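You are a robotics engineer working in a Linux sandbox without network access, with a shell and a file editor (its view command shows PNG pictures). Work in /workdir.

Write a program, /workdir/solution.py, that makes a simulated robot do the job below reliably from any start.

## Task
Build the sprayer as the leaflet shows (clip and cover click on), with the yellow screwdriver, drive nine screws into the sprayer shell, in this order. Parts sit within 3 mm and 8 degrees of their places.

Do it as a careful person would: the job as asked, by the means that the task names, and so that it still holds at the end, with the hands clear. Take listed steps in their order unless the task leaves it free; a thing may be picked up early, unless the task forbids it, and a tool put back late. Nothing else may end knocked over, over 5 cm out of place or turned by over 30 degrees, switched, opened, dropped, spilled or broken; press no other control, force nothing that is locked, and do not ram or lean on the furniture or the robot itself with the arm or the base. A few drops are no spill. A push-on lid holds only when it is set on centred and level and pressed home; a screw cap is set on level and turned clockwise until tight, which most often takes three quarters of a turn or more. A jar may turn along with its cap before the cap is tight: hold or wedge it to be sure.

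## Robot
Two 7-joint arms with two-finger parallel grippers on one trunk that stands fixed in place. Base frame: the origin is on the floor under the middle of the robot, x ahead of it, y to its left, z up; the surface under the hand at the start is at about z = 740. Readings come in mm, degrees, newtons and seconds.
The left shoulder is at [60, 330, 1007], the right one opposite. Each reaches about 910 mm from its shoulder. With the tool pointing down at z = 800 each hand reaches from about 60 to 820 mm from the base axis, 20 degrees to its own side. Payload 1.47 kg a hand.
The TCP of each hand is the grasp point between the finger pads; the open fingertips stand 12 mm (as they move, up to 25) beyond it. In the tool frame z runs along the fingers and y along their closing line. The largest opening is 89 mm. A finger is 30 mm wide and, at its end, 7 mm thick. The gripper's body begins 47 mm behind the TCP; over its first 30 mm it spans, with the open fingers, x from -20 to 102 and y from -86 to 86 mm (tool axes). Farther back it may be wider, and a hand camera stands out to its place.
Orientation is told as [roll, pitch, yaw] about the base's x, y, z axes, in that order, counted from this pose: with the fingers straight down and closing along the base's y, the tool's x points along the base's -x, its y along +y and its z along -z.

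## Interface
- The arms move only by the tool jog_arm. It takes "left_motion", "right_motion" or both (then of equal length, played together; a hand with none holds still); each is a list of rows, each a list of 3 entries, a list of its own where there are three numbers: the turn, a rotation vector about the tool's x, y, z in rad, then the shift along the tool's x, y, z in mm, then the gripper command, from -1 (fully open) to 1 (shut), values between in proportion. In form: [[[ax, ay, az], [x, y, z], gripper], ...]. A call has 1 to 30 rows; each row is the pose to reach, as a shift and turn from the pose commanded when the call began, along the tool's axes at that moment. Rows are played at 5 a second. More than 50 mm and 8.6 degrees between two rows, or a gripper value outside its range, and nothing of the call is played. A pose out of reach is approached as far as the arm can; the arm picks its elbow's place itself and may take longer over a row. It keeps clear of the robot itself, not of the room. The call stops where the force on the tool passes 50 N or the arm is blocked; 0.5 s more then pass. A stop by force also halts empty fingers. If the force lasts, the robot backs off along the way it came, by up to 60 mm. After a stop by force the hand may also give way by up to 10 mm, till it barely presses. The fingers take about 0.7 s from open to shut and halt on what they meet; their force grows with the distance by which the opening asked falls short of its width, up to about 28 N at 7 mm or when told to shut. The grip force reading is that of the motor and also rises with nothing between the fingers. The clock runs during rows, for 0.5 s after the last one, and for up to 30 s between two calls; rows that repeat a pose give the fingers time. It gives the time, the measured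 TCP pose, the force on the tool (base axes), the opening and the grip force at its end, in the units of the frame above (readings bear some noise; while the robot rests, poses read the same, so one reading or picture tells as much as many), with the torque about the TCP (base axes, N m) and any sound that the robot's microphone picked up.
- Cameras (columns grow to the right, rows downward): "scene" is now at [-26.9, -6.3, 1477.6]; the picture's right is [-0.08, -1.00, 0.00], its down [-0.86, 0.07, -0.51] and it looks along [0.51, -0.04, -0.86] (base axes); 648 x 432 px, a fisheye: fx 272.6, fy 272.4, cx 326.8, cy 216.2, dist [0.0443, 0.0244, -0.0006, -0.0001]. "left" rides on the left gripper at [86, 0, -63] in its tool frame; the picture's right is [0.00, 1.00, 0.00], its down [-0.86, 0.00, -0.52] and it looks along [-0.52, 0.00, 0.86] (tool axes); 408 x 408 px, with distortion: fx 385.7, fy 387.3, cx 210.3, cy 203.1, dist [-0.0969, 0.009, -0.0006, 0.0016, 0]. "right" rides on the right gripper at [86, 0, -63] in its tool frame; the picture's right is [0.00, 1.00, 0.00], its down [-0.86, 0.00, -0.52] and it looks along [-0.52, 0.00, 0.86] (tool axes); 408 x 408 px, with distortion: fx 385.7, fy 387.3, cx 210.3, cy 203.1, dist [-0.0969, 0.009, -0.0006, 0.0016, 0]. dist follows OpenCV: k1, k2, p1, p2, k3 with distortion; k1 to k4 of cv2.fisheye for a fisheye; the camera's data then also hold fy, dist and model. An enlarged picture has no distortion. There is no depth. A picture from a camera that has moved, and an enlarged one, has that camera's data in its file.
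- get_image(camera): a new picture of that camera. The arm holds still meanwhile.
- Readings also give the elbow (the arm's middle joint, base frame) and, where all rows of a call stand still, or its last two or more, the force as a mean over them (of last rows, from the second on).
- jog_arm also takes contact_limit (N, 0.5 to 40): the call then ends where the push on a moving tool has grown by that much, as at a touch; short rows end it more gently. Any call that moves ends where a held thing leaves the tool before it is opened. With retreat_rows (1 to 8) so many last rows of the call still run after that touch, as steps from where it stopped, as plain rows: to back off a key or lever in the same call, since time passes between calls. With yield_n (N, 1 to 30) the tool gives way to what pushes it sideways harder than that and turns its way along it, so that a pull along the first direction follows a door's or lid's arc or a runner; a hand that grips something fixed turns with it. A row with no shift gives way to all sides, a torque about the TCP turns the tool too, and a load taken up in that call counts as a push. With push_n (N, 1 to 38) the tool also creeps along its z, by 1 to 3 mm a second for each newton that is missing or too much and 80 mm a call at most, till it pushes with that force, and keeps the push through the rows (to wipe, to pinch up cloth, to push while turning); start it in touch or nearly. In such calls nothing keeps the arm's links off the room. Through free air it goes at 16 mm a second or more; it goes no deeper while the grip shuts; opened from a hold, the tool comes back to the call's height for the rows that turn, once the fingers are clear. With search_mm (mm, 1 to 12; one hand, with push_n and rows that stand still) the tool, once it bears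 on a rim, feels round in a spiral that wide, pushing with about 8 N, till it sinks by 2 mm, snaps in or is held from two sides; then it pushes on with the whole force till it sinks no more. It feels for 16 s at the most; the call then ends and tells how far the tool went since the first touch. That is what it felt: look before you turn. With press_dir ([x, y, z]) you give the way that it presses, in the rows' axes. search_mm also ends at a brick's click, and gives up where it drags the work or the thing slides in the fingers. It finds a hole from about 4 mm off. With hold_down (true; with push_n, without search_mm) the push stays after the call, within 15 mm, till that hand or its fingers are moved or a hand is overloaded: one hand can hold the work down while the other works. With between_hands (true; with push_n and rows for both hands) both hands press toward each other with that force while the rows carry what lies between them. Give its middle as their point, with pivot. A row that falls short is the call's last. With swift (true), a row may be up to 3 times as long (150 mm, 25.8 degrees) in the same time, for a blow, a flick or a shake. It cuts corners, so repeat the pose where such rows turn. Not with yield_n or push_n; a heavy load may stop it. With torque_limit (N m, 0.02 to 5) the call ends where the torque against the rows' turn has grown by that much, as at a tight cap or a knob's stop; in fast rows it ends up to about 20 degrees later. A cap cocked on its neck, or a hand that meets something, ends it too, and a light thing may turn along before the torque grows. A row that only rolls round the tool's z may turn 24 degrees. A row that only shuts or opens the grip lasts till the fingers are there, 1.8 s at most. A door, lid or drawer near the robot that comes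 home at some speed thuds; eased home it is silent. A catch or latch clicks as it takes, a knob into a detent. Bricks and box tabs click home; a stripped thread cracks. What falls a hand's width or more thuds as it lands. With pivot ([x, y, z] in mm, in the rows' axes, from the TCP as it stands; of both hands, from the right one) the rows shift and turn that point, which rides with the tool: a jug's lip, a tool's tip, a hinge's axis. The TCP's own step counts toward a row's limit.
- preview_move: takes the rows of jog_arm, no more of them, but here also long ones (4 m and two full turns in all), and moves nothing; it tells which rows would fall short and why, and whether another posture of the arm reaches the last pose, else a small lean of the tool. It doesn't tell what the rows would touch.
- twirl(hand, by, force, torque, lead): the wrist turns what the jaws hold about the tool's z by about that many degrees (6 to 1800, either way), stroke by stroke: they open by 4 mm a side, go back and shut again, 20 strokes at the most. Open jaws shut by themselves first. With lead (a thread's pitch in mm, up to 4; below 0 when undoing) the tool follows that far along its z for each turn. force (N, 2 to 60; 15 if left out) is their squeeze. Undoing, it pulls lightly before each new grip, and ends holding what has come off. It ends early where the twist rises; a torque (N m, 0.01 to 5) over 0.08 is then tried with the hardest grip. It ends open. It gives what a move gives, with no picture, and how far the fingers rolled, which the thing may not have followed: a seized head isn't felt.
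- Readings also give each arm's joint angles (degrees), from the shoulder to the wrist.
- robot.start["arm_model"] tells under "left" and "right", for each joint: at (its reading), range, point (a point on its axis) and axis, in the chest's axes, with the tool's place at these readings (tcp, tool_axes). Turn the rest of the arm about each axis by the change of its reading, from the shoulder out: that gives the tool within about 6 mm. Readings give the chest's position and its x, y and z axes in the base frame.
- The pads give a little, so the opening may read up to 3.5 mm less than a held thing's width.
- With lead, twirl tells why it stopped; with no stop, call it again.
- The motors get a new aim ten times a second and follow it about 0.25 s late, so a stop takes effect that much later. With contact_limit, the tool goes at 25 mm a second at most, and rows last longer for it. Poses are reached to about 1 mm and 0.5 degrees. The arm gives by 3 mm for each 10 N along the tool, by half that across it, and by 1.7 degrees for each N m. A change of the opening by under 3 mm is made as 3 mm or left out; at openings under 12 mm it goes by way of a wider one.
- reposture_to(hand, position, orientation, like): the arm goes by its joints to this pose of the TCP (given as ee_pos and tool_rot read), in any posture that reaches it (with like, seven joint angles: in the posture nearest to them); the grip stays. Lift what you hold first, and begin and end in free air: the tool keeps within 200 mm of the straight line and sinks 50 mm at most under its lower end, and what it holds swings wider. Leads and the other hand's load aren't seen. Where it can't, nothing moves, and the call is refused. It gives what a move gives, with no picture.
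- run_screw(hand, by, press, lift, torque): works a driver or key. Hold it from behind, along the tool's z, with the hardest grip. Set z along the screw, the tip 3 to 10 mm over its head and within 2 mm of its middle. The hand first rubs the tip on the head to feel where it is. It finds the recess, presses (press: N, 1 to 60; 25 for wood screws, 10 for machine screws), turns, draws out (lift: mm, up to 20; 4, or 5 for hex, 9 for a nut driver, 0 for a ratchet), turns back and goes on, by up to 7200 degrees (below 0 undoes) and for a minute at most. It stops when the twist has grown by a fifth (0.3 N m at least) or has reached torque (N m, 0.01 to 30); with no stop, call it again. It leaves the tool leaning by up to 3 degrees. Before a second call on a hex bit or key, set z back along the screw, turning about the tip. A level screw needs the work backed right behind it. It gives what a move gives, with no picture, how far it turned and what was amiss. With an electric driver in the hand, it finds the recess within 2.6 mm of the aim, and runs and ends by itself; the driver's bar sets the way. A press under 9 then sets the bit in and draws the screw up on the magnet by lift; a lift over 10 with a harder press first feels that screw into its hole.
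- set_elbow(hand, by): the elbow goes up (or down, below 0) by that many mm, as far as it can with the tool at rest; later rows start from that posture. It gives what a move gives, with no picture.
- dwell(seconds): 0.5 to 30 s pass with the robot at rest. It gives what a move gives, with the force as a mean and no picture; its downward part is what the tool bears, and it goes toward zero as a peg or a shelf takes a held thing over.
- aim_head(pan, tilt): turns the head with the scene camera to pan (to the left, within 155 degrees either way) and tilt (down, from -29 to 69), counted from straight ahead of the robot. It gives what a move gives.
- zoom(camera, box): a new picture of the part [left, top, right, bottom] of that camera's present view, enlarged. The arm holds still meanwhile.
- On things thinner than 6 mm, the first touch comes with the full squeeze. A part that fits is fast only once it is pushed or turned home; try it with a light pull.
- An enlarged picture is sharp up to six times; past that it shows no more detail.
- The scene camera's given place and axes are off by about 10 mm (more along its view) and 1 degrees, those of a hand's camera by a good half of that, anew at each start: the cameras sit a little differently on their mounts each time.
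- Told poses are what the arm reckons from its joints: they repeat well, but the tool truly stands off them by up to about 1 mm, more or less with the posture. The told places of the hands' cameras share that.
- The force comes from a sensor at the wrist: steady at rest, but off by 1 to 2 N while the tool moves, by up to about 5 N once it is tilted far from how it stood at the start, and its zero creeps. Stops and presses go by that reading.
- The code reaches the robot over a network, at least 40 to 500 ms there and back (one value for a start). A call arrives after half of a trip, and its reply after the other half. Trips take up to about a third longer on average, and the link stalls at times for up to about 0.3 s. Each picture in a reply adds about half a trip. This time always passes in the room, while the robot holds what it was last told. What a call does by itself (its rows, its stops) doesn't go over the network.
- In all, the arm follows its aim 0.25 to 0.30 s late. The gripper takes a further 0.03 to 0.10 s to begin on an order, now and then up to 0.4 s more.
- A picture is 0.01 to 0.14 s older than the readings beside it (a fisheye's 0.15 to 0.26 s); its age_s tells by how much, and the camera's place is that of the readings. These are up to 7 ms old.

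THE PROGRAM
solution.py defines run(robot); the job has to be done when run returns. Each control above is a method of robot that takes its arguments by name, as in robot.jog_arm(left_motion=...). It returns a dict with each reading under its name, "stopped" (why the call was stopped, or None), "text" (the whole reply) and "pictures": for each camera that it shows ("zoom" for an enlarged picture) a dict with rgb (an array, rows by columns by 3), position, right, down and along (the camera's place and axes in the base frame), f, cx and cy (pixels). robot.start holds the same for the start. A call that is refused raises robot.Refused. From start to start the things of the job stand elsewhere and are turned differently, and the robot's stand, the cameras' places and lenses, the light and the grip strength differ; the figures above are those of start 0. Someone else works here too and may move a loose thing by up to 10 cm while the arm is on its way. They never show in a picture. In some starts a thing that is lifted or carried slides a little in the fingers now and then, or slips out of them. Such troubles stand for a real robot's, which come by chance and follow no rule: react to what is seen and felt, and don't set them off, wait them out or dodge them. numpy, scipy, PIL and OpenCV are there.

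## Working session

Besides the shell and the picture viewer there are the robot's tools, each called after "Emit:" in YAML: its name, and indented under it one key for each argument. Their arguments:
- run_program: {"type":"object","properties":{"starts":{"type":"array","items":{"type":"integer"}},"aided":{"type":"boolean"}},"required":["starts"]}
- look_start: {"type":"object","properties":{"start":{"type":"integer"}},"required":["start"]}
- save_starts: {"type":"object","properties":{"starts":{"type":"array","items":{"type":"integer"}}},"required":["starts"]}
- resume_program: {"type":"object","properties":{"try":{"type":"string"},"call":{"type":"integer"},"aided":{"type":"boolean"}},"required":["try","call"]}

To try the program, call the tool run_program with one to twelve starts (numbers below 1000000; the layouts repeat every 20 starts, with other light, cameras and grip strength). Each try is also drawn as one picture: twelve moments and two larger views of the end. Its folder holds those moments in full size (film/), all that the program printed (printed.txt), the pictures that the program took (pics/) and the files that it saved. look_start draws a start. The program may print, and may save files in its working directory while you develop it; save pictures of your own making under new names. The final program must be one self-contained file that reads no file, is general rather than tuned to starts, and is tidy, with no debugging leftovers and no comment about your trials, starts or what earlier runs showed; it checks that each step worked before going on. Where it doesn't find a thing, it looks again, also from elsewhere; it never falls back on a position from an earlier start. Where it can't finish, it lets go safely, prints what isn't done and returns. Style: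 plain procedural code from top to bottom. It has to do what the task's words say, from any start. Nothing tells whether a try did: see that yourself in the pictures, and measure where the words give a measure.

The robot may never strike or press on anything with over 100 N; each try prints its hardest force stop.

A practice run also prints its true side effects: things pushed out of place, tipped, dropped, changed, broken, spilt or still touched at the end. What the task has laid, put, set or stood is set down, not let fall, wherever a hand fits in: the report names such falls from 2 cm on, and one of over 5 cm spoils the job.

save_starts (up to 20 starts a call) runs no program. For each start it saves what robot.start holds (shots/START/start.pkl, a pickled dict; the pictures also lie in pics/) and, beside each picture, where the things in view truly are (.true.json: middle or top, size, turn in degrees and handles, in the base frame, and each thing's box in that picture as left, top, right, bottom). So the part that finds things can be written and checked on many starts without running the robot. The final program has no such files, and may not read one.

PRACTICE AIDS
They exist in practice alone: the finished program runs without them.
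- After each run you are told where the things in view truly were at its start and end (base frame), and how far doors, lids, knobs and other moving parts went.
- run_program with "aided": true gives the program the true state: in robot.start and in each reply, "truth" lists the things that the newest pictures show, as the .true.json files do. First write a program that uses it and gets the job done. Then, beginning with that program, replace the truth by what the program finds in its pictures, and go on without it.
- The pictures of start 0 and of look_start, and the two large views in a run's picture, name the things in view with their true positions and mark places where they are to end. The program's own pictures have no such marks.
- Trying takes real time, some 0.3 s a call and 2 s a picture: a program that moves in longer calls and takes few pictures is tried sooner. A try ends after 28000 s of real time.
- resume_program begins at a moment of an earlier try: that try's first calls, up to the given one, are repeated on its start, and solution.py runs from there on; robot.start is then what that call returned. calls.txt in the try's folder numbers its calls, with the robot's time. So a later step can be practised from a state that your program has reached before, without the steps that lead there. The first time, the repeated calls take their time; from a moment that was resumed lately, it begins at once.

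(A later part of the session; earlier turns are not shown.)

```bash
cd /workdir; cat src/70_steps.py | tail -n +291; cat src/dev.py
```

```text
    if move(hand, raised(state[hand]["aim"], by), step=15) not in (None, "fell short"):
        raise Trouble(f"the {hand} hand was stopped as it rose")


def pick(name, carry):
    hand, hold, pose = carry["hand"], carry["hold"], state["things"][name]
    park(other(hand))
    set_opening(hand, opened(carry["width"], 3.5))
    travel(hand, raised(pose @ hold, 90 if name in MARKS else 40))
    merit, seen = settle(name, pose, close_views(hand, name, pose), (0.01, 0.01, 1, 2, 2, 0.01))
    seen = shift(seen[:3, 3] - pose[:3, 3]) @ pose
    say("  hover", merit, seen[:3, 3] - pose[:3, 3], gap(seen, pose)[1])
    if merit < 0.7 or gap(seen, pose)[0] > 2.5:
        raise Trouble(f"the {name} has moved")
    home_in(hand, raised(seen @ hold, 20))
    extra = 4 * (name in SLABS and carry["width"] > 5)
    if lower(hand, raised(seen @ hold, -extra), 5) > 1.7 + extra:
        raise Trouble(f"the fingers met something beside the {name}")
    width = set_opening(hand, 0)
    say("  width", width, carry["width"], reading(hand, "grip_force"), reading(hand, "wrist_force"))
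    if not carry["width"] - min(2.5, 0.6 * carry["width"]) < width < carry["width"] + 1.5:
        raise Trouble(f"the fingers missed the {name}")
    state[hand]["load"] = {"name": name, "hold": held_as(hand, name, seen), "width": carry["width"], "from": seen}
    state[hand]["load"]["sure"] = name not in HANDLES and glance(hand) < 1.8
    del state["things"][name]
    state["cradled"].discard(name)
    lift(hand, 25)


def release(hand):
    load = state[hand]["load"]
    state["things"][load["name"]] = load_pose(hand)
    state[hand]["load"] = None
    set_opening(hand, opened(load["width"], 2.5))
    lift(hand, 40)


def offsets_to_try():
    """Where to aim, try by try, with something that has to find its way in: first along the barrel, then all round."""
    angles = np.radians(heading(state["things"]["nest"][:3, 0]) + np.array([180, 0, 60, 240, 120, 300]))
    return [np.zeros(3)] * 2 + [radius * np.array([np.cos(angle), np.sin(angle), 0]) for radius in (0.9, 1.8) for angle in angles]


def place(hand, goal, snug, drop=0):
    """Sets the load down at a goal. Where that is snug and the load lands on an edge, measures the hold and feels around."""
    load = state[hand]["load"]
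    name = load["name"]
    above = 30 if name == "shell" else 24
    for attempt, offset in enumerate(offsets_to_try()):
        if attempt in (0, 1, 8):
            travel(hand, raised(goal @ load["hold"], 40))
            check_grip(hand)
            if attempt or name in MARKS or glance(hand) > 1.1 or not load["sure"]:
                measure_hold(hand)
        target = shift(offset) @ raised(goal @ load["hold"], drop)
        home_in(hand, raised(target, above))
        below = 3 if snug else 10
        high = lower(hand, raised(target, -below), 7 if snug and name not in HANDLES else 3.5) - below
        check_grip(hand)
        say("   placed", name, attempt, high, load_pose(hand)[:3, 3] - goal[:3, 3])
        if high < (3 if name in PRESS_POINTS else 1.6) or attempt > 1 and not snug:
            release(hand)
            return
        lift(hand, above - high)
    raise Trouble(f"the {name} does not go down into its place")


def let_go(hand):
    """Frees a hand of its load: puts it back where it came from, or failing that sets it down where it is."""
    load = state[hand]["load"]
    try:
        play(hand, [state[hand]["aim"]] * 2)
        check_grip(hand)
        place(hand, load["from"], False)
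    except Trouble as trouble:
        say("  let go:", trouble)
        if state[hand]["load"] and holds_on(hand):
            lower(hand, raised(state[hand]["aim"], TABLE - load_pose(hand)[2, 3]), 4)
            release(hand)
        elif state[hand]["load"]:
            state["lost"][load["name"]] = load_pose(hand)[:3, 3]
            state[hand]["load"] = None


def recover():
    """Gets both hands empty and clear after a step has gone wrong."""
    for hand in sorted(HANDS, key=lambda hand: bool(state[hand]["load"])):
        if state[hand]["load"]:
            let_go(hand)
        if state[hand]["grip"] == 1:
            set_opening(hand, opened(float(reading(hand, "gripper_width")), 2.5))
        rise(hand, 30)
        park(hand)


def press(name, point, force):
    """Presses straight down on a point of a thing with shut fingers."""
    target = apply(state["things"][name], point)
    poses = np.array([shift(target) @ pointing_down(yaw) @ shift(0, 0, -tip_reach(0)) for yaw in range(0, 360, 30)])
    costs = np.array([reach_costs(hand, poses) + room_costs(name, poses) for hand in HANDS])
    side, k = np.unravel_index(costs.argmin(), costs.shape)
    hand = HANDS[side]
    park(other(hand))
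    set_opening(hand, 0)
    travel(hand, raised(poses[k], 20))
    home_in(hand, raised(poses[k], 10))
    say("   touch", lower(hand, raised(poses[k], -5), 4) - 5)
    say("   pressed", lower(hand, raised(poses[k], -20), force, 1) - 20)
    lift(hand, 40)


def click_on(name):
    """Presses a part until its catch is heard."""
    for force, point in zip((30, 38, 38), PRESS_POINTS[name]):
        if "snap" not in state["heard"]:
            press(name, point, force)
    if "snap" not in state["heard"]:
        raise Trouble(f"the {name} does not click")


def sits(name, hand=None):
    """Looks whether a part is in its seat. Where it shows beside that, its pose is noted."""
    seat = min(seats_of(name), key=lambda seat: gap(seat, state["things"][name])[1])
    views = views_of(name, seat, hand)
    merit, pose = settle(name, seat, views, (4, 4, 4, 3, 3, 3))
    say(" seated", name, views[0]["camera"], merit, (inverse(seat) @ pose)[:3, 3], ypr_(inverse(seat) @ pose))
    there = merit > 1 and is_at(name, seat, pose)
    state["things"][name] = seat if there or merit <= 1 else pose
    return there


def persist(step, *arguments):
    """Repeats a step until it says that it is done, getting the hands clear whenever it runs into trouble."""
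    last = None
    for _ in range(10):
        try:
            if step(*arguments):
                return
        except (Trouble, state["robot"].Refused) as trouble:
            say("TROUBLE", trouble, state["reply"]["t"])
            last = trouble
            recover()
    raise Trouble(last or "it did not come out right")


def fit_part(name):
    """Takes a part one carry further. Returns whether it is then in its seat."""
    locate(name)
    if not any(is_at(name, seat, state["things"][name]) for seat in seats_of(name)):
        carry = plan(name)
        hand = carry["hand"]
        say(" plan", name, hand, carry["final"], carry["cost"], carry["width"], carry["drop"], "hold", carry["hold"][:3, 3], carry["hold"][:3, 2],
            "tool z", (state["things"][name] @ carry["hold"])[:3, 2], "goal", carry["goal"][:3, 3], carry["goal"][2, :3])
        pick(name, carry)
        state["heard"] = ""
        lead_in = shift(COVER_LEAD_IN if name == "cover" and carry["final"] else [0, 0, 0])
        place(hand, carry["goal"] @ lead_in, carry["final"] or name in SLABS, carry["drop"])
        if not carry["final"] or not sits(name, hand):
            return False
    if name in PRESS_POINTS:
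        click_on(name)
        return sits(name)
    return True


# ---------------------------------------------------------------- the screws

def look_into(well):
    """Looks straight down a well. Returns how far off it is from where it was thought to be, and whether it has its screw.

    A screw's head shows as a disc in a dark ring, while an empty well darkens to its middle.
    """
    mouth = apply(state["things"]["cover"], WELLS[well])
    view = look_down(mouth, 180, 25)
    view["mouth"] = mouth
    spots = find_wells(view, mouth)
    if not len(spots):
        raise Trouble("a well of the cover was not made out")
    middle = spots[np.linalg.norm(spots - project(view, mouth), axis=1).argmin()]
    rows, columns = np.indices(view["rgb"].shape[:2])
    image, contrasts = grey(view), []
    for across in np.arange(-0.6, 0.61, 0.2):
        for down in np.arange(-0.6, 0.61, 0.2):
            out = np.hypot((columns - middle[0]) / scale_at(view, mouth) - across, (rows - middle[1]) / scale_at(view, mouth) - down)
            contrasts.append(1 - image[(out > 2.5) & (out < 2.75)].mean() / image[(out > 1.6) & (out < 2.1)].mean())
    say("  screw at", view["camera"], on_level(view, middle, mouth[2]) - mouth, view["pose"][2, 2])
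    say("  screw contrast", well, max(contrasts))
    return on_level(view, middle, mouth[2]) - mouth, max(contrasts) > 0.2


def empty_wells():
    """The wells that have no screw. Corrects the place of the cover on the way."""
    offsets, screwed = zip(*map(look_into, WELL_ORDER))
    state["things"]["cover"] = shift(np.median(offsets, axis=0)) @ state["things"]["cover"]
    return [well for well, done in zip(WELL_ORDER, screwed) if not done]


def drive_screw(hand, well, yaw):
    """Finds a well with the driver's nose and pushes until the screw is in."""
    load = state[hand]["load"]
    for attempt, offset in enumerate(offsets_to_try()):
        if attempt in (0, 1, 8):
            travel(hand, over_well(well, yaw, 15) @ load["hold"])
            check_grip(hand)
            if attempt or not load["sure"] or glance(hand) > 2:
                measure_hold(hand)
                glance(hand)
                load["sure"] = True
        mouth = shift(1.4 * offset) @ over_well(well, yaw, 0) @ load["hold"]
        home_in(hand, raised(mouth, 5))
        depth = 14 - lower(hand, raised(mouth, -14), 4, 3)
        check_grip(hand)
        say("  well", well, attempt, "depth", depth)
        if depth > 2.5:
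            play(hand, [state[hand]["aim"]] * 9, push_n=12, press_dir=(-tool(hand)[2, :3]).tolist())
            say("  pushed", tool(hand)[:3, 3] - mouth[:3, 3], reading(hand, "wrist_force"))
            load["hold"] = inverse(over_well(well, yaw, -WELL_DEPTH)) @ raised(mouth, tool(hand)[2, 3] - mouth[2, 3])
            lift(hand, 34)
            return
        lift(hand, 7)
    raise Trouble("the driver does not find its way into a well")


def level_over_cover(hand, yaw):
    """Brings the driver level over the cover if the arm can, so that it is upright only well away from the bench's edge."""
    pose = shift(apply(state["things"]["cover"], [0, 20, 45])) @ turn(Z, yaw) @ state[hand]["load"]["hold"]
    say("  level", way_to(hand, pose) is not None)
    if postures(hand, pose)[1][0] > 0.1 and way_to(hand, pose) is not None:
        travel(hand, pose)


def drive_screws():
    """Drives the screws that are still missing and lays the driver back. Returns whether there was nothing left to do."""
    wells = empty_wells()
    locate("driver")
    start = state["things"]["driver"]
    home = state.get("home", start)
    if not wells and gap(start, home)[0] < 25 and gap(start, home)[1] < 15:
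        return True
    carry = plan_driver(start, home, bool(wells))
    if carry is None:
        wells, carry = [], plan_driver(start, home, False)
    if carry is None:
        raise Trouble("there is no way to grasp the driver")
    hand = carry["hand"]
    state["things"]["driver"] = carry["start"]
    say(" plan driver", hand, carry["cost"], carry["yaw"], carry["hold"][:3, 3], carry["hold"][:3, 2])
    pick("driver", carry)
    state["home"] = home
    if wells:
        level_over_cover(hand, carry["yaw"])
        for well in wells:
            drive_screw(hand, well, carry["yaw"])
        level_over_cover(hand, carry["yaw"])
    place(hand, carry["goal"], False)
    state["things"]["driver"] = home
    return False


import pickle, time
LOG = []
OUT = open('out.txt', 'w', buffering=1)
NAMES={'motor':'pump motor','head':'pump head','clip':'orange motor clip','filter':'line filter','green':'green circuit board','jet':'brass jet','lamp':'blue lamp board','black':'black contact','red':'red contact','cell':'sprayer cell','switch':'teal micro switch','driver':'yellow screwdriver','cover':'sprayer cover','shell':'sprayer shell'}
def say(*a):
    print(*[np.round(x, 2).tolist() if isinstance(x, (np.ndarray, float, np.floating)) else x for x in a], file=OUT)
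def keep(view, tag):
    for t in state["reply"].get('truth') or []: TRUTH[t['name']] = t
    view['tag'] = tag; LOG.append(view); return view
def dump():
    pickle.dump(LOG, open('log.pkl', 'wb'))
def keep_state():
    LOG.append({'tag': 'state', 'state': {k: v for k, v in state.items() if k not in ('robot', 'grasps')}})
TRUTH = {}
def truth_of(name):
    t = TRUTH.get(NAMES.get(name))
    return ("TRUE", t.get("centre"), t.get("yaw"), t.get("tilt")) if t else ""
def ypr_(p): return Rotation.from_matrix(p[:3,:3]).as_euler('ZYX',degrees=True)
COUNT, KEYS = [0], set()
CHAOS = {"calls": 0}
def checkpoint(tag):
    say("CHECKPOINT", tag, COUNT[0], state["reply"]["t"])
    pickle.dump({k: v for k, v in state.items() if k not in ('robot', 'grasps')}, open('cp_%s.pkl' % tag, 'wb'))
def restore(robot, path):
    state.update(pickle.load(open(path, 'rb')), robot=robot, grasps={})
def job(robot, resume=None):
    try:
        if resume:
            restore(robot, resume)
        else:
            begin(robot)
            calibrate()
            take_stock()
            checkpoint("shell")
        if not state["done"] and not is_at("shell", state["things"]["nest"], state["things"]["shell"]):
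            refit_nest()
            persist(fit_part, "shell")
            state["things"]["shell"] = levelled(state["things"]["shell"])
            refit_shell()
        for name in SEATS:
            if name in state["done"]: continue
            checkpoint(name)
            say("=====", name, state["reply"]["t"], time.process_time())
            if name == "cover":
                for part in list(state["done"]):
                    if not sits(part):
                        say("RECHECK", part)
                        persist(fit_part, part)
            if name in ("filter", "cover"):
                refit_shell()
            persist(fit_part, name)
            state["done"].append(name)
        checkpoint("screws")
        persist(drive_screws)
        for h in HANDS: park(h)
        say("DONE", state["reply"]["t"], time.process_time())
    except Trouble as trouble:
        import traceback
        say("FAILED", trouble, traceback.format_exc())
    finally:
        keep_state(); dump()
```

```bash
cd /workdir; cat src/20_holes.py src/30_calibrate.py src/40_fit.py
```

```text
def grey(view):
    return cv2.cvtColor(view["rgb"], cv2.COLOR_RGB2GRAY).astype(np.float32)


def find_holes(view, height, radius, rim, least=0.8):
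    """Pixels of dark round holes in a light rim that lie level at about the given height."""
    centre = on_level(view, np.array(view["rgb"].shape[1::-1]) / 2, height)
    to_pixels = (project(view, centre + np.eye(3)[:2]) - project(view, centre)).T
    reach = int(rim * scale_at(view, centre)) + 2
    rows, columns = np.mgrid[-reach:reach + 1, -reach:reach + 1]
    out = np.linalg.norm(np.stack([columns, rows], -1) @ np.linalg.inv(to_pixels).T, axis=-1)
    pattern = np.clip((out - radius) * scale_at(view, centre) + 0.5, 0, 1).astype(np.float32)
    image = grey(view)
    match = cv2.matchTemplate(image, pattern, cv2.TM_CCOEFF_NORMED, mask=(out < rim).astype(np.float32))
    match[~(np.abs(match) < 1.01)] = 0
    pixels = []
    while match.max() > least:
        row, column = np.unravel_index(match.argmax(), match.shape)
        cv2.circle(match, (int(column), int(row)), reach, 0, -1)
        patch = image[row:row + 2 * reach + 1, column:column + 2 * reach + 1]
        light, dark = np.median(patch[(out > (radius + rim) / 2) & (out < rim)]), patch[out < 0.7 * radius].mean()
        if dark < 0.75 * light:
            weight = np.clip((0.8 * light + 0.2 * dark - patch) / (0.4 * (light - dark)), 0, 1) * (out < 0.85 * rim)
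            pixels.append(reach + np.array([column, row]) + [np.average(a, weights=weight) for a in (columns, rows)])
    return np.array(pixels).reshape(-1, 2)


def match_pattern(points, pattern, tolerance):
    """Lays most of a flat pattern on the points. Returns how many it meets, its level pose and where its points fall."""
    seen, wanted = points[:, 0] + 1j * points[:, 1], pattern[:, 0] + 1j * pattern[:, 1]
    tree, best = cKDTree(points[:, :2]), (0, 1, 0)
    for a, b in zip(*np.triu_indices(len(wanted), 1)):
        factor = (seen[None] - seen[:, None]) / (wanted[b] - wanted[a])
        first, second = np.nonzero(np.abs(np.abs(factor) - 1) < 0.09)
        if abs(wanted[b] - wanted[a]) < 80 or not len(first):
            continue
        factor = factor[first, second]
        laid = seen[first, None] + factor[:, None] * (wanted - wanted[a])
        score = np.clip(1 - (tree.query(np.stack([laid.real, laid.imag], -1))[0] / tolerance) ** 4, 0, 1).sum(1)
        k = score.argmax()
        if score[k] > best[0]:
            best = (score[k], factor[k], seen[first[k]] - factor[k] * wanted[a])
    score, factor, origin = best
    laid = origin + factor * wanted
    return score, shift(origin.real, origin.imag, 0) @ turn(Z, np.degrees(np.angle(factor))), np.column_stack([laid.real, laid.imag])


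def holes_in(views, height, radius, rim, least):
    """The holes of several views, as (view, pixel) pairs and as points at the given height."""
    found = [(view, pixel) for view in views for pixel in find_holes(view, height, radius, rim, least)]
    return found, np.array([on_level(view, pixel, height) for view, pixel in found]).reshape(-1, 3)


def sight_bosses(views, pose, least=0.8):
    """Matches the holes in views of one camera place to the bosses of a shell near the pose."""
    height = apply(pose, BOSSES)[:, 2].mean()
    found, points = holes_in(views, height, 1.0, 2.2, least)
    near = np.linalg.norm(points - pose[:3, 3], axis=1) < 180
    flat = on_level(views[0], project(views[0], apply(pose, BOSSES)), height)
    score, turned, laid = match_pattern(points[near], flat - pose[:3, 3], 4.0)
    if score < 4.5 or gap(turned, np.eye(4))[1] > 8:
        return []
    distance, index = cKDTree(laid).query(points[:, :2])
    return [(view, pixel, boss) for (view, pixel), off, boss in zip(found, distance, index) if off < 5]


def adjust(camera, sightings, pose, freedom, doubt=1.0):
    """Fits the shell's pose, within its freedom, and the error of a camera's mount, as far as it is in doubt, to sightings."""
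    spread = np.hstack([freedom, doubt * np.array([0.012] * 3 + [7, 7, 12]), ([0.0012] * 3 + [0.4] * 3) * len(sightings)])
    rays = [np.array([(pixel - view["middle"]) / view["f"] for view, pixel, _ in group]) for group in sightings]

    def misses(values):
        steps = [nudge(step) for step in (values * spread).reshape(-1, 6)]
        out = [values]
        for group, ray, jitter in zip(sightings, rays, steps[2:]):
            eye = group[0][0]["pose"] @ steps[1] @ jitter
            local = apply(inverse(eye) @ pose @ steps[0], BOSSES[[boss for *_, boss in group]])
            miss = (local[:, :2] - ray * local[:, 2:]).ravel() / (0.25 if camera == "scene" else 0.06)
            out.append(miss / (1 + (miss / 4) ** 2) ** 0.25)
        return np.concatenate(out)

    steps = (least_squares(misses, np.zeros(len(spread)), method="lm").x * spread).reshape(-1, 6)
    state[camera]["error"] = state[camera]["error"] @ nudge(steps[1])
    return pose @ nudge(steps[0])


def spread_viewpoints(hand, point, distance, count):
    """Reachable viewpoints of a point that differ from each other as much as possible."""
    poses = np.array([viewpoint(hand, point, distance, yaw, tilt) for yaw in range(0, 360, 15) for tilt in (-12, 10, 31)])
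    joints, ease = postures(hand, poses)
    good = (ease > 0.3) & ((poses @ state[hand]["mount"])[:, 0, 3] < point[0] + 110)
    poses, roll = poses[good], joints[good, 6]
    chosen = [np.abs(roll).argmax()]
    while len(chosen) < min(count, len(poses)):
        apart = np.linalg.norm((poses[:, None] - poses[chosen])[..., :3, :3] * [1, 1, 2], axis=(2, 3))
        chosen.append(apart.min(1).argmax())
    return poses[sorted(chosen, key=lambda k: roll[k])]


def look_at_bosses(hand, pose):
    return [look(hand, apply(pose, BOSSES[group].mean(0)), 125) for group in BOSS_GROUPS]


def survey():
    """Enlarged pictures of the whole bench from the head."""
    for hand in HANDS:
        park(hand)
    return [look("scene", np.array([x, y, TABLE]), 380) for x in (440, 750) for y in (-560, -280, 0, 280, 560)]


def places_by_marks(name, views, tolerance):
    """Where the pattern of the shell's or the cover's screw holes shows in pictures from one place."""
    level = TABLE + (SHELL_MIDDLE if name == "shell" else 13.5)
    height = level + MARKS[name][:, 2].mean()
    points = [on_level(view, pixel, height) for view in views
              for pixel in find_marks(name, view, on_level(view, np.array(view["rgb"].shape[1::-1]) / 2, height))]
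    score, pose, _ = match_pattern(np.reshape(points, (-1, 3)), MARKS[name], tolerance)
    say("found", name, score)
    return [raised(pose, level)] if score > (5.2 if name == "shell" else 4.2) else []


def find_shell():
    for tolerance in (2.5, 3.5, 5):
        for pose in places_by_marks("shell", survey(), tolerance):
            return pose
    raise Trouble("the shell was not found")


def levelled(pose):
    """The nearest pose that is level at the height of a shell in its nest."""
    return shift(pose[0, 3], pose[1, 3], TABLE + SHELL_MIDDLE) @ turn(Z, heading(pose[:3, 0]))


def balance(camera, views):
    """Sets a camera's gains so that the grey shell in the views comes out neutral."""
    pixels = np.vstack([view["rgb"].reshape(-1, 3) for view in views]).astype(float)
    high = pixels.max(1)
    pixels = pixels[(high > 100) & (high < 237) & (pixels.min(1) > 0.75 * high)]
    state[camera]["gains"] = state[camera]["gains"] / np.median(pixels / pixels.mean(1, keepdims=True), axis=0)


def calibrate():
    """Finds the shell and, by its bosses, how the cameras sit on their mounts and by how much the arms differ."""
    pose = find_shell()
    views = [look("scene", pose[:3, 3], 290)]
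    from_head = sight_bosses(views, pose, 0.65)
    balance("scene", views)
    found = []
    for hand in HANDS:
        sightings = []
        for place in spread_viewpoints(hand, pose[:3, 3], 330, 6):
            travel(hand, place)
            sightings += filter(None, [sight_bosses(look_at_bosses(hand, pose), pose)])
        park(hand)
        if len(sightings) < 3:
            raise Trouble(f"the {hand} camera did not make out the shell")
        balance(hand, [group[0][0] for group in sightings])
        pose = adjust(hand, sightings, pose, [0.1, 0.1, 1, 99, 99, 99])
        found.append(pose)
    pose = blend(*found, 0.5)
    if gap(pose, levelled(pose))[0] < 3 and gap(pose, levelled(pose))[1] < 1:
        pose = levelled(pose)
    for hand, own in zip(HANDS, found):
        state[hand]["offset"] = pose[:3, 3] - own[:3, 3]
        state[hand]["aim"] = shift(state[hand]["offset"]) @ state[hand]["aim"]
    if from_head:
        adjust("scene", [from_head], pose, [0.001] * 3 + [0.5] * 3)
    state["things"]["shell"] = pose


# ---------------------------------------------------------------- fitting a model to pictures

# Hue, its spread, and the least saturation.
HUES = {"red": (0, 11, 0.4), "orange": (24, 8, 0.45), "brass": (41, 9, 0.4), "yellow": (46, 9, 0.45), "green": (137, 18, 0.2),
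        "teal": (175, 7, 0.48), "table": (190, 16, 0.18), "blue": (227, 14, 0.26), "purple": (260, 16, 0.35)}


def ramp(values, zero, one):
    return np.clip((values - zero) / (one - zero), 0, 1)


def likeness(rgb, colour):
    """How much each pixel looks like a colour, from 0 to 1."""
    hue, saturation, value = cv2.split(cv2.cvtColor(rgb / np.float32(255), cv2.COLOR_RGB2HSV))
    if colour == "light":
        return ramp(value, 0.27, 0.4) * ramp(saturation, 0.3, 0.18)
    if colour == "black":
        return np.maximum(ramp(value, 0.2, 0.13) * ramp(saturation, 0.7, 0.5), ramp(value, 0.42, 0.3) * ramp(saturation, 0.25, 0.15))
    middle, width, least = HUES[colour]
    vivid = ramp(saturation, 0.75 * least, 1.15 * least)
    return ramp(np.abs((hue - middle + 180) % 360 - 180), 1.5 * width, 0.8 * width) * vivid * ramp(value, 0.04, 0.1)


def tip_reach(opening):
    """How far the fingertips stand beyond the TCP."""
    return np.interp(opening, [0, 10, 22, 36, 53, 71, 89], [24.4, 25.1, 25.5, 24.6, 22.6, 18.4, 12.5])


FINGER = [block("black", (-15.6, 15.6), (-0.3, 7.5), (-40, 0.6)), block("black", (-15, 15), (0, 16), (-70, -10.5))]
PALM = [block("light", (-22, 34), (-54, 54), (-185, -44))]


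def gripper_at(pose, opening):
    """A gripper as bodies for casting rays."""
    return [(PALM, pose)] + [(FINGER, pose @ turn(Z, half) @ shift(0, opening / 2, tip_reach(opening))) for half in (0, 180)]


def fingers_in(view):
    """The grippers as they stood for a view, if they were near enough to matter."""
    return [body for pose, opening in view["hands"].values() if view["camera"] != "scene" for body in gripper_at(pose, opening)]


def outline(pieces, pose, view, others):
    """Points on a model's edges that a view shows, the way across each edge, and the colours on its two sides."""
    eye = view["pose"][:3, 3]
    point, along, first, second = (np.vstack([piece["rim"] for piece in pieces]) @ pose[:3, :3].T).transpose(1, 0, 2)
    ray = point + pose[:3, 3] - eye
    front = np.array([(ray * first).sum(1) < 0, (ray * second).sum(1) < 0])
    across = np.cross(ray / np.linalg.norm(ray, axis=1, keepdims=True), along)
    length = np.linalg.norm(across, axis=1)
    keep = ((front[0] != front[1]) | front[0] & ((first * second).sum(1) < 0.45)) & (length > 0.3)
    pixel = project(view, eye + ray)
    keep &= ((pixel > 4) & (pixel < np.array(view["rgb"].shape[1::-1]) - 5)).all(1)
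    ray, across, out = ray[keep], across[keep] / length[keep, None], (first + second)[keep]
    rays = np.vstack([ray + 0.03 * out, ray - 0.35 * across, ray + 0.35 * across])
    depth, colour, normal = (np.array(np.split(a, 3)) for a in cast([(pieces, pose)] + others, eye, rays))
    step = (colour[1] != colour[2]) | ((normal[1] * normal[2]).sum(1) < 0.5)
    keep = ((depth[0] - 1) * np.linalg.norm(ray, axis=1) > -0.3) & step
    return eye + ray[keep], across[keep], colour[1:, keep]


def edge_offsets(view, points, across, colours, reach):
    """How far across, in mm, the picture's best edge lies from each point, and how well it suits."""
    scale = scale_at(view, points.mean(0))
    pace = max(1 / scale, reach / 12)
    count = int(np.ceil(reach / pace)) + 3
    offsets = np.arange(-count, count + 1) * pace
    pixels = project(view, points[:, None] + offsets[:, None] * across[:, None]).astype(np.float32)
    smooth = cv2.GaussianBlur(view["rgb"].astype(np.float32), (0, 0), max(0.8, 0.6 * pace * scale))
    profile = cv2.remap(smooth, pixels[..., 0], pixels[..., 1], cv2.INTER_LINEAR, borderMode=cv2.BORDER_REPLICATE)
    slope = np.linalg.norm(profile[:, 3:-1] - profile[:, 1:-3], axis=2)
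    change = np.zeros_like(slope)
    for colour in set(colours.ravel()) - {"", "other"}:
        like = likeness(profile, colour)
        change += (like[:, :-4] - like[:, 4:]) * ((colours[0] == colour) * 1 - (colours[1] == colour))[:, None]
    suit = slope / (slope + 18) * np.clip(0.45 + 0.8 * change, 0.1, 1)
    peak = (slope[:, 1:-1] >= slope[:, :-2]) & (slope[:, 1:-1] >= slope[:, 2:])
    best = (suit[:, 1:-1] * peak * np.exp(-(offsets[3:-3] / reach) ** 2)).argmax(1) + 1
    rows = np.arange(len(best))
    before, top, after = (slope[rows, best + k] for k in (-1, 0, 1))
    fine = np.clip(0.5 * (after - before) / np.maximum(2 * top - before - after, 1e-3), -0.5, 0.5)
    return offsets[best + 2] + fine * pace, suit[rows, best] * peak[rows, best - 1]


WIDE = np.array([4, 3, 2, 1.4, 1, 0.7, 0.7])


def refine(pieces, pose, views, freedom, others=(), reaches=WIDE[1:], axes=np.eye(4)):
    """Draws a model's edges onto those of the views. The freedom gives degrees and mm along the given axes.

    Returns the pose and the share of the edges that the pictures bear out.
    """
    spread = np.concatenate([np.radians(freedom[:3]), freedom[3:]])
    frame = axes[:3, :3]
    start, values, share = pose, np.zeros(6), 0.0
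    for reach in reaches:
        rows, found = [], []
        for view in views:
            points, across, colours = outline(pieces, pose, view, list(others) + fingers_in(view))
            if len(points) > 3:
                rows.append(np.hstack([np.cross(points - pose[:3, 3], across) @ frame, across @ frame]) * spread)
                found.append(edge_offsets(view, points, across, colours, reach))
        if not rows:
            return pose, 0.0
        rows, (offset, suit) = np.vstack(rows), np.hstack(found)
        step = np.zeros(6)
        for _ in range(4):
            weight = 4 * suit / (1 + ((offset - rows @ step) / (0.3 * reach)) ** 2)
            step = np.linalg.solve(rows.T * weight @ rows + np.eye(6), rows.T * weight @ offset - values)
        values += step
        pose = shift(start[:3, 3] + frame @ (values * spread)[3:]) @ turn(frame @ (values * spread)[:3]) @ shift(-start[:3, 3]) @ start
        share = np.mean((np.abs(offset - rows @ step) < 0.6 * reach) * ramp(suit, 0.08, 0.2))
    return pose, share


def find_wells(view, point):
    """Pixels of the dark spots in a view that are of a well's size at the distance of the point."""
    scale = scale_at(view, point)
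    image = cv2.GaussianBlur(grey(view), (0, 0), 0.7)
    ground = cv2.morphologyEx(image, cv2.MORPH_CLOSE, cv2.getStructuringElement(cv2.MORPH_ELLIPSE, (2 * int(5 * scale) + 1,) * 2))
    _, _, boxes, middles = cv2.connectedComponentsWithStats(((image < 0.68 * ground) & (ground > 60)).astype(np.uint8))
    area = boxes[:, 4] / scale ** 2
    return middles[(area > 12) & (area < 60) & (boxes[:, 2:4].max(1) < 11 * scale) & (boxes[:, 4] > 0.45 * boxes[:, 2] * boxes[:, 3])]


def find_marks(name, view, point):
    """Pixels in a view that may be screw holes of the shell or the cover, near a point."""
    return find_wells(view, point) if name == "cover" else find_holes(view, point[2], 1.0, 2.2, 0.65)


def fit_marks(name, pose, views, freedom):
    """Fits the shell or the cover, from a few mm off, to its screw holes. Returns the merit, 2 at best, and the pose."""
    spread, marks = np.concatenate([np.radians(freedom[:3]), freedom[3:]]), MARKS[name]
    outward = np.column_stack([np.zeros(9), (name == "cover") * (marks[:, 1] > 30) * (marks[:, 1] - 60) / 28, np.ones(9)])
    spots = []
    for view in views:
        towards = apply(inverse(pose), view["pose"][:3, 3]) - marks
        facing = (outward * towards).sum(1) > 0.4 * np.linalg.norm(outward, axis=1) * np.linalg.norm(towards, axis=1)
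        shown = marks[facing & in_sight(view, apply(pose, marks))]
        pixels = find_marks(name, view, apply(pose, shown.mean(0))) if len(shown) else []
        spots += [(view, mark, pixels) for mark in shown if len(pixels)]

    def misses(values):
        out = []
        for view, mark, pixels in spots:
            point = apply(pose @ nudge(values * spread), mark)
            offsets = (pixels - project(view, point)) / scale_at(view, point)
            out.append(offsets[np.linalg.norm(offsets, axis=1).argmin()])
        return np.array(out).reshape(-1, 2)

    values = np.zeros(6)
    for scale in (freedom[4], 1.5, 0.5):
        values = least_squares(lambda v: np.append(misses(v), 0.2 * v), values, loss="cauchy", f_scale=scale).x
    met = {(*mark, *view["pose"][:3, 3].round(-1)) for (view, mark, _), miss in zip(spots, misses(values)) if np.linalg.norm(miss) < 0.9}
    eyes = {tuple(view["pose"][:3, 3].round(-1)) for view in views}
    return min(len(met) / (2.5 * len(eyes)), 2), pose @ nudge(values * spread)
```

```bash
cd /workdir; cat src/45_search.py src/50_bench.py
```

```text
def cut_out(view, point, field, density):
    """A part of a view about a point, some field mm wide, at so many pixels per mm."""
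    factor, size = density / scale_at(view, point), int(field * density)
    offset = size / 2 - project(view, point) * factor
    smooth = cv2.GaussianBlur(view["rgb"], (0, 0), max(0.3, 0.4 / factor))
    rgb = cv2.warpAffine(smooth, np.column_stack([np.eye(2) * factor, offset]), (size, size), borderValue=(255, 0, 255))
    return dict(view, rgb=rgb, f=view["f"] * factor, middle=view["middle"] * factor + offset)


def paint(bodies, view, low, high):
    """The colours that the bodies would show in a box of a view."""
    columns, rows = np.meshgrid(np.arange(low[0], high[0]), np.arange(low[1], high[1]))
    flat = (np.column_stack([columns.ravel(), rows.ravel()]) - view["middle"]) / view["f"]
    rays = np.column_stack([flat, np.ones(len(flat))]) @ view["pose"][:3, :3].T
    return cast(bodies, view["pose"][:3, 3], rays)[1].reshape(columns.shape)


def colour_maps(pieces, view):
    """For each colour of a model, how much the pixels have it, and how rare it is in the view."""
    maps = {colour: likeness(view["rgb"], colour) for colour in {piece["colour"] for piece in pieces}}
    return {colour: (like, 1 - 0.7 * like.mean()) for colour, like in maps.items()}


def colour_match(pieces, pose, view, maps, slide, others=()):
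    """How well a model's colours match a view, at best 1, when it is slid by up to so many pixels; and that slide."""
    pixels = project(view, apply(pose, corners_of(pieces)))
    size = np.array(view["rgb"].shape[1::-1])
    low = np.clip(pixels.min(0).astype(int) - 3, slide, size - slide)
    high = np.clip(pixels.max(0).astype(int) + 5, slide, size - slide)
    if (high - low).min() < 3:
        return -1.0, np.zeros(2)
    painted = paint([(pieces, pose), *others], view, low, high)
    score, most = 0.0, 1e-6
    for colour, (like, rare) in maps.items():
        inside = (painted == colour).astype(np.float32)
        around = cv2.dilate(inside, np.ones((5, 5))) * (painted == "")
        window = like[low[1] - slide:high[1] + slide, low[0] - slide:high[0] + slide]
        mask = inside - around * rare ** 2
        score = score + cv2.matchTemplate(window, mask.astype(np.float32), cv2.TM_CCORR) - inside.sum() * (1 - rare)
        score = score - (inside.sum() - cv2.matchTemplate(window, inside, cv2.TM_CCORR)) * 0.5
        most += inside.sum() * rare
    row, column = np.unravel_index(score.argmax(), score.shape)
    return score.max() / most, np.array([column, row]) - slide


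def span(name):
    return np.ptp(corners_of(SHAPES[name]), axis=0).max()


def resting(name, lie, point, level):
    """The pose of a thing that lies in the given way on a level."""
    return shift(np.array([point[0], point[1], level - (corners_of(SHAPES[name]) @ lie[2, :3]).min()]) - lie[:3, 3]) @ lie


def search(name, view, point, reach, poses, others=()):
    """Slides each pose over a view by up to reach mm from the point. Returns (match, pose) pairs."""
    density = np.clip(36 / span(name), 0.35, 1.3)
    small = cut_out(view, point, 2 * reach + 1.6 * span(name) + 12, density)
    maps, found = colour_maps(SHAPES[name], small), []
    for pose in poses:
        pose = shift(on_level(small, project(small, point), pose[2, 3]) - pose[:3, 3]) @ pose
        match, slide = colour_match(SHAPES[name], pose, small, maps, int(reach * density), others)
        found.append((match, shift(on_level(small, project(small, pose[:3, 3]) + slide, pose[2, 3]) - pose[:3, 3]) @ pose))
    return found


def ranked(pairs):
    return sorted(pairs, key=lambda pair: -pair[0])


def search_in_depth(name, views, point, reach, poses):
    """As search, but in two views: each pose is put where the two lines of sight to it come nearest."""
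    eyes, found = np.array([view["pose"][:3, 3] for view in views]), []
    for pairs in zip(*(search(name, view, point, reach, poses) for view in views)):
        rays = np.array([pose[:3, 3] for _, pose in pairs]) - eyes
        ends = eyes + rays * np.linalg.lstsq(rays.T * [1, -1], eyes[1] - eyes[0], rcond=None)[0][:, None]
        match = np.mean([match for match, _ in pairs]) - 0.02 * np.linalg.norm(ends[0] - ends[1])
        found.append((match, shift(ends.mean(0) - pairs[0][1][:3, 3]) @ pairs[0][1]))
    return ranked(found)


def distinct(name, pairs, count):
    """The first few of some (match, pose) pairs that are turned well apart."""
    chosen = []
    for match, pose in pairs:
        if len(chosen) < count and all(gap(unrolled(name, pose), kept)[1] > 25 for _, kept in chosen):
            chosen.append((match, unrolled(name, pose)))
    return chosen


def judge(name, pose, views, others=()):
    """How well the colours of a thing at a pose match the views."""
    matches = []
    for view in views:
        small = cut_out(view, pose[:3, 3], 1.8 * span(name) + 20, min(np.clip(70 / span(name), 0.6, 2.5), scale_at(view, pose[:3, 3])))
        matches.append(colour_match(SHAPES[name], pose, small, colour_maps(SHAPES[name], small), 0, list(others) + fingers_in(view))[0])
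    return np.mean(matches)


def accounted_for(view, colour):
    """The pixels of a view where a known thing or a finger has the colour."""
    mask = np.zeros(view["rgb"].shape[:2], np.uint8)
    for pieces, pose in [(SHAPES[name], pose) for name, pose in state["things"].items()] + fingers_in(view):
        for corners in [apply(pose, piece["corners"]) for piece in pieces if piece["colour"] == colour]:
            if in_sight(view, corners).any():
                fill(mask, np.clip(project(view, corners), -3000, 3000)[:, ::-1], 1)
    return cv2.dilate(mask, np.ones((7, 7)))


def colour_spots(name, views):
    """The places on the bench where the colours of a thing gather unaccounted for, strongest first, each with a view of it."""
    spots = []
    colours = {piece["colour"] for piece in SHAPES[name]}
    colours = colours - {"brass"} if name in ("motor", "head", "black", "holder") else colours - {"light", "black"}
    for view in views:
        size = np.array(view["rgb"].shape[1::-1])
        width = span(name) * scale_at(view, on_level(view, size / 2, TABLE)) / 4
        strength = np.inf
        for colour in {"green"} if name == "green" else colours:
            like = likeness(view["rgb"], colour) * (1 if colour == "light" else 1 - accounted_for(view, colour))
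            like = cv2.resize(like, None, fx=0.25, fy=0.25, interpolation=cv2.INTER_AREA)
            if colour != "light":
                like -= cv2.morphologyEx(like, cv2.MORPH_OPEN, np.ones((int(1.1 * width),) * 2), borderType=cv2.BORDER_REPLICATE)
            strength = np.minimum(strength, cv2.GaussianBlur(like, (0, 0), width / 4) * (4 if colour == "light" else 1))
        for row, column in zip(*np.nonzero((strength == cv2.dilate(strength, np.ones((7, 7)))) & (strength > 0.03))):
            pixel = 4 * np.array([column, row]) + 1.5
            inset = ramp(min(*pixel, *(size - pixel)), 0, 4 * width)
            spots.append((strength[row, column] * inset, on_level(view, pixel, TABLE + 12), view))
    chosen = []
    for _, point, view in ranked(spots):
        if all(np.linalg.norm(point - kept) > 0.5 * span(name) for kept, _ in chosen):
            chosen.append((point, view))
    return chosen


# ---------------------------------------------------------------- what stands on the bench

MAP_CORNER, MAP_CELL = np.array([150.0, -800.0]), 2.0


def fill(grid, cells, value):
    cv2.fillConvexPoly(grid, cv2.convexHull(np.round(cells[:, ::-1] * 8).astype(np.int32)), float(value), cv2.LINE_8, 3)


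def map_cells():
    return np.stack(np.meshgrid(*map(np.arange, state["tall"].shape), indexing="ij"), -1) * MAP_CELL + MAP_CORNER


def colour_chart(views, colour, height):
    """For each cell of the map, how much what shows there at a height looks like a colour."""
    points, charts = np.dstack([map_cells(), np.full(state["tall"].shape, height)]), []
    for view in views:
        pixels, smooth = project(view, points).astype(np.float32), cv2.GaussianBlur(view["rgb"], (0, 0), 1.5)
        charts.append(cv2.remap(likeness(smooth, colour), pixels[..., 0], pixels[..., 1], cv2.INTER_LINEAR))
    return np.max(charts, axis=0).astype(np.float32)


def find_nest(views):
    """The pose of the nest, by its black stops on a light plate: exactly that of the shell where that lies in it."""
    black, light, shell = colour_chart(views, "black", TABLE + 22), colour_chart(views, "light", TABLE + 6), state["things"]["shell"]
    found = []
    for yaw in heading(shell[:3, 0]) + np.arange(0, 360, 3):
        plate, stops = np.zeros((2, 181, 181), np.float32)
        for mask, pieces in ((plate, SHAPES["nest"][:1]), (stops, STOPS)):
            for piece in pieces:
                fill(mask, apply(turn(Z, yaw), piece["corners"])[:, :2] / MAP_CELL + 90, 1)
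            mask /= mask.sum()
        score = cv2.filter2D(black, -1, stops - plate) * cv2.filter2D(light, -1, plate)
        place = map_cells()[np.unravel_index(score.argmax(), score.shape)]
        found.append((score.max(), shift(*place, TABLE + SHELL_MIDDLE) @ turn(Z, yaw)))
    score, pose = ranked(found)[0]
    say("found nest", score, pose[:3, 3], heading(pose[:3, 0]), np.array(gap(pose, shell)), "next", max(s for s, p in found if gap(p, pose)[1] > 10))
    close = gap(pose, shell)[0] < 20 and gap(pose, shell)[1] < 2
    return levelled(shell) if close or score < 0.55 and max(gap(shell, levelled(shell))) < 0.01 else pose


def map_bench(views):
    """Marks the bare bench, and takes whatever else is large and not yet known for something tall.

    Paper counts as the sloping leaflet, and the back of the bench, where signs stand, is out of bounds.
    """
    shape, cells, nest = state["tall"].shape, map_cells(), state["things"]["nest"]
    bare, paper = ((colour_chart(views, colour, TABLE) > 0.5).astype(np.uint8) for colour in ("table", "light"))
    bare = cv2.morphologyEx(bare, cv2.MORPH_OPEN, np.ones((3, 3)))
    known = np.zeros(shape, np.uint8)
    for name, pose in state["things"].items():
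        for piece in SHAPES[name]:
            shadow = on_level(views[0], project(views[0], apply(pose, piece["corners"])), TABLE)
            fill(known, (shadow[:, :2] - MAP_CORNER) / MAP_CELL, 1)
    known = cv2.dilate(known, np.ones((7, 7)))
    unknown = cv2.morphologyEx(1 - (bare | known), cv2.MORPH_OPEN, np.ones((25, 25)))
    unknown[np.cumsum(cv2.erode(bare, np.ones((9, 9))) * (cells[..., 0] > nest[0, 3] - 100), 0) == 0] = 0
    foot = np.where(cv2.blur(paper * unknown * 1.0, (41, 41)) > 0.6 * cv2.blur(unknown * 1.0, (41, 41)), 8, 70)
    tall = unknown * np.minimum(foot + 2.8 * MAP_CELL * cv2.distanceTransform(unknown, cv2.DIST_L2, 5), 280)
    state["tall"] = (TABLE + np.where(cells[..., 0] > nest[0, 3] + 350, 350, tall)).astype(np.float32)
    sides = [state["things"][name][1, 3] for name in {"nest", "board"} & set(state["things"])]
    band = (cells[..., 1] > min(sides) - 400) & (cells[..., 1] < max(sides) + 150)
    patches = cv2.connectedComponents(bare * band, connectivity=4)[1]
    beside = patches[(cv2.dilate(known, np.ones((5, 5))) > 0) & (patches > 0)]
    state["bare"] = patches == np.bincount(beside).argmax()


def heights(centre, reach, cell, without=()):
    """A map about a point of how high things stand: the grid, its corner and its cell."""
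    count, corner = int(2 * reach / cell), centre[:2] - reach
    grid = np.full((count, count), TABLE, np.float32)
    tops = [apply(pose, piece["corners"]) for name, pose in state["things"].items() if name not in without
            for piece in SHAPES[name]]
    for corners in sorted(tops, key=lambda corners: corners[:, 2].max()):
        fill(grid, (corners[:, :2] - corner) / cell, corners[:, 2].max())
    into = np.column_stack([np.eye(2) * MAP_CELL / cell, ((MAP_CORNER - corner) / cell)[::-1]])
    return np.maximum(grid, cv2.warpAffine(state["tall"], into, (count, count), borderValue=TABLE)), corner, cell


def widened(chart, by):
    size = 2 * int(round(by / chart[2])) + 1
    return cv2.dilate(chart[0], cv2.getStructuringElement(cv2.MORPH_ELLIPSE, (size, size))), *chart[1:]


def height_at(chart, points):
    grid, corner, cell = chart
    index = np.clip((points[..., :2] - corner) / cell + 0.5, 0, len(grid) - 1).astype(int)
    return grid[index[..., 0], index[..., 1]]


def clearance(chart, poses, points):
    """For each pose, how far above the map the lowest of the points that ride with it stays."""
    out = []
    for first in range(0, len(poses), 500):
        some = poses[first:first + 500].astype(np.float32)
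        placed = points.astype(np.float32) @ some[:, :3, :3].transpose(0, 2, 1) + some[:, None, :3, 3]
        out.append((placed[..., 2] - height_at(chart, placed)).min(1))
    return np.concatenate(out + [[]])


def skin(xs, ys, zs, step):
    """Points on the faces of a box."""
    grid = np.stack(np.meshgrid(*(np.linspace(a, b, int(np.ceil(abs(b - a) / step)) + 1) for a, b in (xs, ys, zs))), -1)
    inner = np.zeros(grid.shape[:3], bool)
    inner[1:-1, 1:-1, 1:-1] = True
    return grid[~inner]


def finger_points(width, opening):
    """Points about the room that the fingers sweep between two openings, counted from the middle of their tips."""
    rim = [(x, 0) for x in np.linspace(0, 11.5, 6)] + [(13.3, -0.5), (14.5, -1.7)] + [(15, -z) for z in np.arange(3.5, 36, 2.6)]
    step = [(x, -11) for x in (0, 2.7, 5.4, 8)] + [(8, -z) for z in np.arange(14, 36, 3)]
    outer = opening / 2 + 7
    half = [(x, y, z) for x, z in rim for y in np.linspace(width / 2 + 1, outer, 6)]
    half += [(x, outer + y, z) for x, z in step for y in (2.2, 4.4, 6.5)]
    return np.vstack([np.array(half) * [a, b, 1] for a in (-1, 1) for b in (-1, 1)])


def body_points(opening):
    """Points on the gripper behind its fingers, on its camera and on the wrist, in the tool's frame."""
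    knuckle, link = opening / 2 + 18, min(opening / 2 + 50, 86)
    return np.vstack([skin(*box, 11) for box in (
        ((-15, 15), (-knuckle, knuckle), (-16, -36)), ((-8, 8), (-link, link), (-36, -50)), ((-22, 34), (-54, 54), (-44, -82)),
        ((-58, 39), (-54, 54), (-82, -185)), ((76, 113), (-14, 14), (-65, -100)), ((-58, 58), (-58, 58), (-185, -300)))])


def headroom(poses, points, without=()):
    """For each pose, how far the points that ride with it stay above everything, with room to spare."""
    poses = np.array(poses).reshape(-1, 4, 4)
    low, high = poses[:, :2, 3].min(0), poses[:, :2, 3].max(0)
    return clearance(widened(heights((low + high) / 2, (high - low).max() / 2 + 330, 3, without), 7), poses, points)


def room_for(hand, poses):
    """The headroom of a hand as it is now, with its fingers and its load."""
    opening = float(reading(hand, "gripper_width"))
    points = [body_points(opening), finger_points(opening, opening)[::9] + [0, 0, 25]]
    if state[hand]["load"]:
        corners = corners_of(SHAPES[state[hand]["load"]["name"]])
        points.append(apply(inverse(state[hand]["load"]["hold"]), skin(*zip(corners.min(0), corners.max(0)), 10)))
    return headroom(poses, np.vstack(points))


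def neighbours(name, pose):
    """The pieces of other things that may hide a thing at a pose, as bodies for casting rays."""
    bodies = []
    for thing, place in state["things"].items():
        middle, reach = apply(inverse(place), pose[:3, 3]), span(name) / 2 + 20
        pieces = [piece for piece in SHAPES[thing] if thing != name and (
            np.abs(np.clip(middle, piece["corners"].min(0), piece["corners"].max(0)) - middle)[:2] < reach).all()]
        bodies += [(pieces, place)] if pieces else []
    return bodies


def support_level(point):
    """The height of what a thing at this point would lie on."""
    levels = [TABLE]
    for name in {"board", "nest"} & set(state["things"]):
        pose, corners = state["things"][name], SHAPES[name][0]["corners"]
        local = apply(inverse(pose), point)[:2]
        if (local > corners.min(0)[:2]).all() and (local < corners.max(0)[:2]).all():
            levels.append(apply(pose, corners)[:, 2].max())
    return max(levels)


def unrolled(name, pose):
    """The same pose of a round thing, turned about its own axis so that its z is up as far as can be."""
    if name not in ROLL_AXES or abs(pose[2, :3] @ ROLL_AXES[name]) > 0.9:
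        return pose
    axis = ROLL_AXES[name]
    up = pose[2, :3] - axis * (pose[2, :3] @ axis)
    return pose @ turn(axis, np.degrees(np.arctan2(np.cross(Z, up) @ axis, up[2])))


def merit_of(name, pose, views, freedom, reaches):
    """Fits a thing to the views from a pose. Returns the merit, 2 at the very best, and the fitted pose."""
    others = neighbours(name, pose)
    pose, share = refine(SHAPES[name], pose, views, np.array(freedom, float), others, reaches)
    sunk = support_level(pose[:3, 3]) - apply(pose, corners_of(SHAPES[name]))[:, 2].min()
    return share + judge(name, pose, views, others) - 0.1 * max(0, sunk - 1.5), unrolled(name, pose)


def best_fit(name, views, point, reach, lies, level=None):
    """The merit and the pose of a thing that lies near a point in one of the given ways."""
    level = support_level(point) if level is None else level
    tries = []
    for lie in lies:
        poses = [resting(name, turn(Z, yaw) @ lie, point, level) for yaw in range(0, 360, 18)]
        found = ranked(search(name, views[0], point, reach, poses, neighbours(name, poses[0]) if name not in HANDLES else ()))
        tries += [found[0]] + [pair for pair in found if gap(pair[1], found[0][1])[1] > 50][:1]
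    if views[0]["camera"] == "scene":
        fits = [merit_of(name, pose, views, (3, 3, 15, 6, 6, 1.5), 1.3 * WIDE) for _, pose in ranked(tries)[:3]]
    else:
        fits = [merit_of(name, pose, views, (8, 8, 15, 6, 6, 4), WIDE) for _, pose in ranked(tries)[:8]]
    return ranked(fits)[0]


def tumbled_fit(name, views, point, reach):
    """The merit and the pose of a thing that may lie anyhow near a point."""
    turns = [turn(vector) for vector in Rotation.random(700, 0).as_rotvec()]
    found = distinct(name, search_in_depth(name, views, point, reach, [shift(point) @ pose for pose in turns]), 14)
    fits = []
    for _, pose in found:
        close = [pose] + [pose @ turn(0.13 * rotation_vector(step)) for step in turns[:40]]
        pose = search_in_depth(name, views, pose[:3, 3], 0.2 * span(name), close)[0][1]
        fits.append(merit_of(name, pose, views, (15, 15, 15, 6, 6, 6), WIDE))
    return ranked(fits + [merit_of(name, pose, views, (8, 8, 8, 4, 4, 4), WIDE[1:]) for _, pose in ranked(fits)[:3]])[0]


def places_of(name, views, near=None, level=None):
    """Yields poses at which a thing seems to lie in the pictures from the head, the likely ones first."""
    if name in MARKS:
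        yield from places_by_marks(name, views, 5)
        return
    chart = heights(np.array([600, 0]), 800, 3, [thing for thing in state["things"] if thing not in FIXTURES or thing == name])
    spots = [(point, view) for point, view in colour_spots(name, views) if height_at(chart, point) < TABLE + 25][:30]
    if near is not None:
        spots.sort(key=lambda spot: np.linalg.norm(spot[0] - near) > 130)
    doubtful = []
    for point, view in spots[:16]:
        merit, pose = best_fit(name, [view], point, 0.4 * span(name), LIES[name][:1] if level else LIES[name], level)
        if height_at(widened(chart, 5), pose[:3, 3]) < TABLE + 22:
            say("found", name, merit, pose[:3, 3])
            if merit > (1.25 if name == "holder" else 1.45):
                yield pose
            elif merit > 0.8:
                doubtful.append((merit, pose))
    yield from [pose for _, pose in ranked(doubtful)[:3]]


def place_board(board, views):
    """Fits the parts board, with the parts that are still on it, to the pictures from the head."""
    kit = SHAPES["board"][:1] + [solid(piece["colour"], piece["corners"] + CRADLES[name])
                                 for name in state["cradled"] for piece in SHAPES[name]]
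    board = shift(board[0, 3], board[1, 3], TABLE + 6) @ turn(Z, heading(board[:3, 0]))
    board, _ = refine(kit, board, views, [0.01, 0.01, 5, 9, 9, 0.01], reaches=(10, 7, 4, 3, 2, 1.4))
    state["things"].update({name: board @ shift(CRADLES[name]) for name in state["cradled"]}, board=board)


def note_place(name, views, level=None):
    near = state["things"].pop(name)[:3, 3] if name in state["things"] else None
    pose = next(places_of(name, views, near, level), None)
    if pose is not None:
        state["things"][name] = pose


def take_stock():
    """Finds everything that the job still needs, and maps the rest of the bench."""
    views = survey()
    if "nest" not in state["things"]:
        state["things"]["nest"] = find_nest(views)
    for name in ("cover", "driver", "holder"):
        if name not in state["done"]:
            note_place(name, views)
    if "cell" in state["cradled"]:
        note_place("cell", views, TABLE + 8)
        if "cell" in state["things"]:
            place_board(state["things"]["cell"] @ inverse(shift(CRADLES["cell"])), views)
    map_bench(views)
    for name in ("clip", "switch", "head"):
        if name not in state["done"]:
            note_place(name, views)
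```

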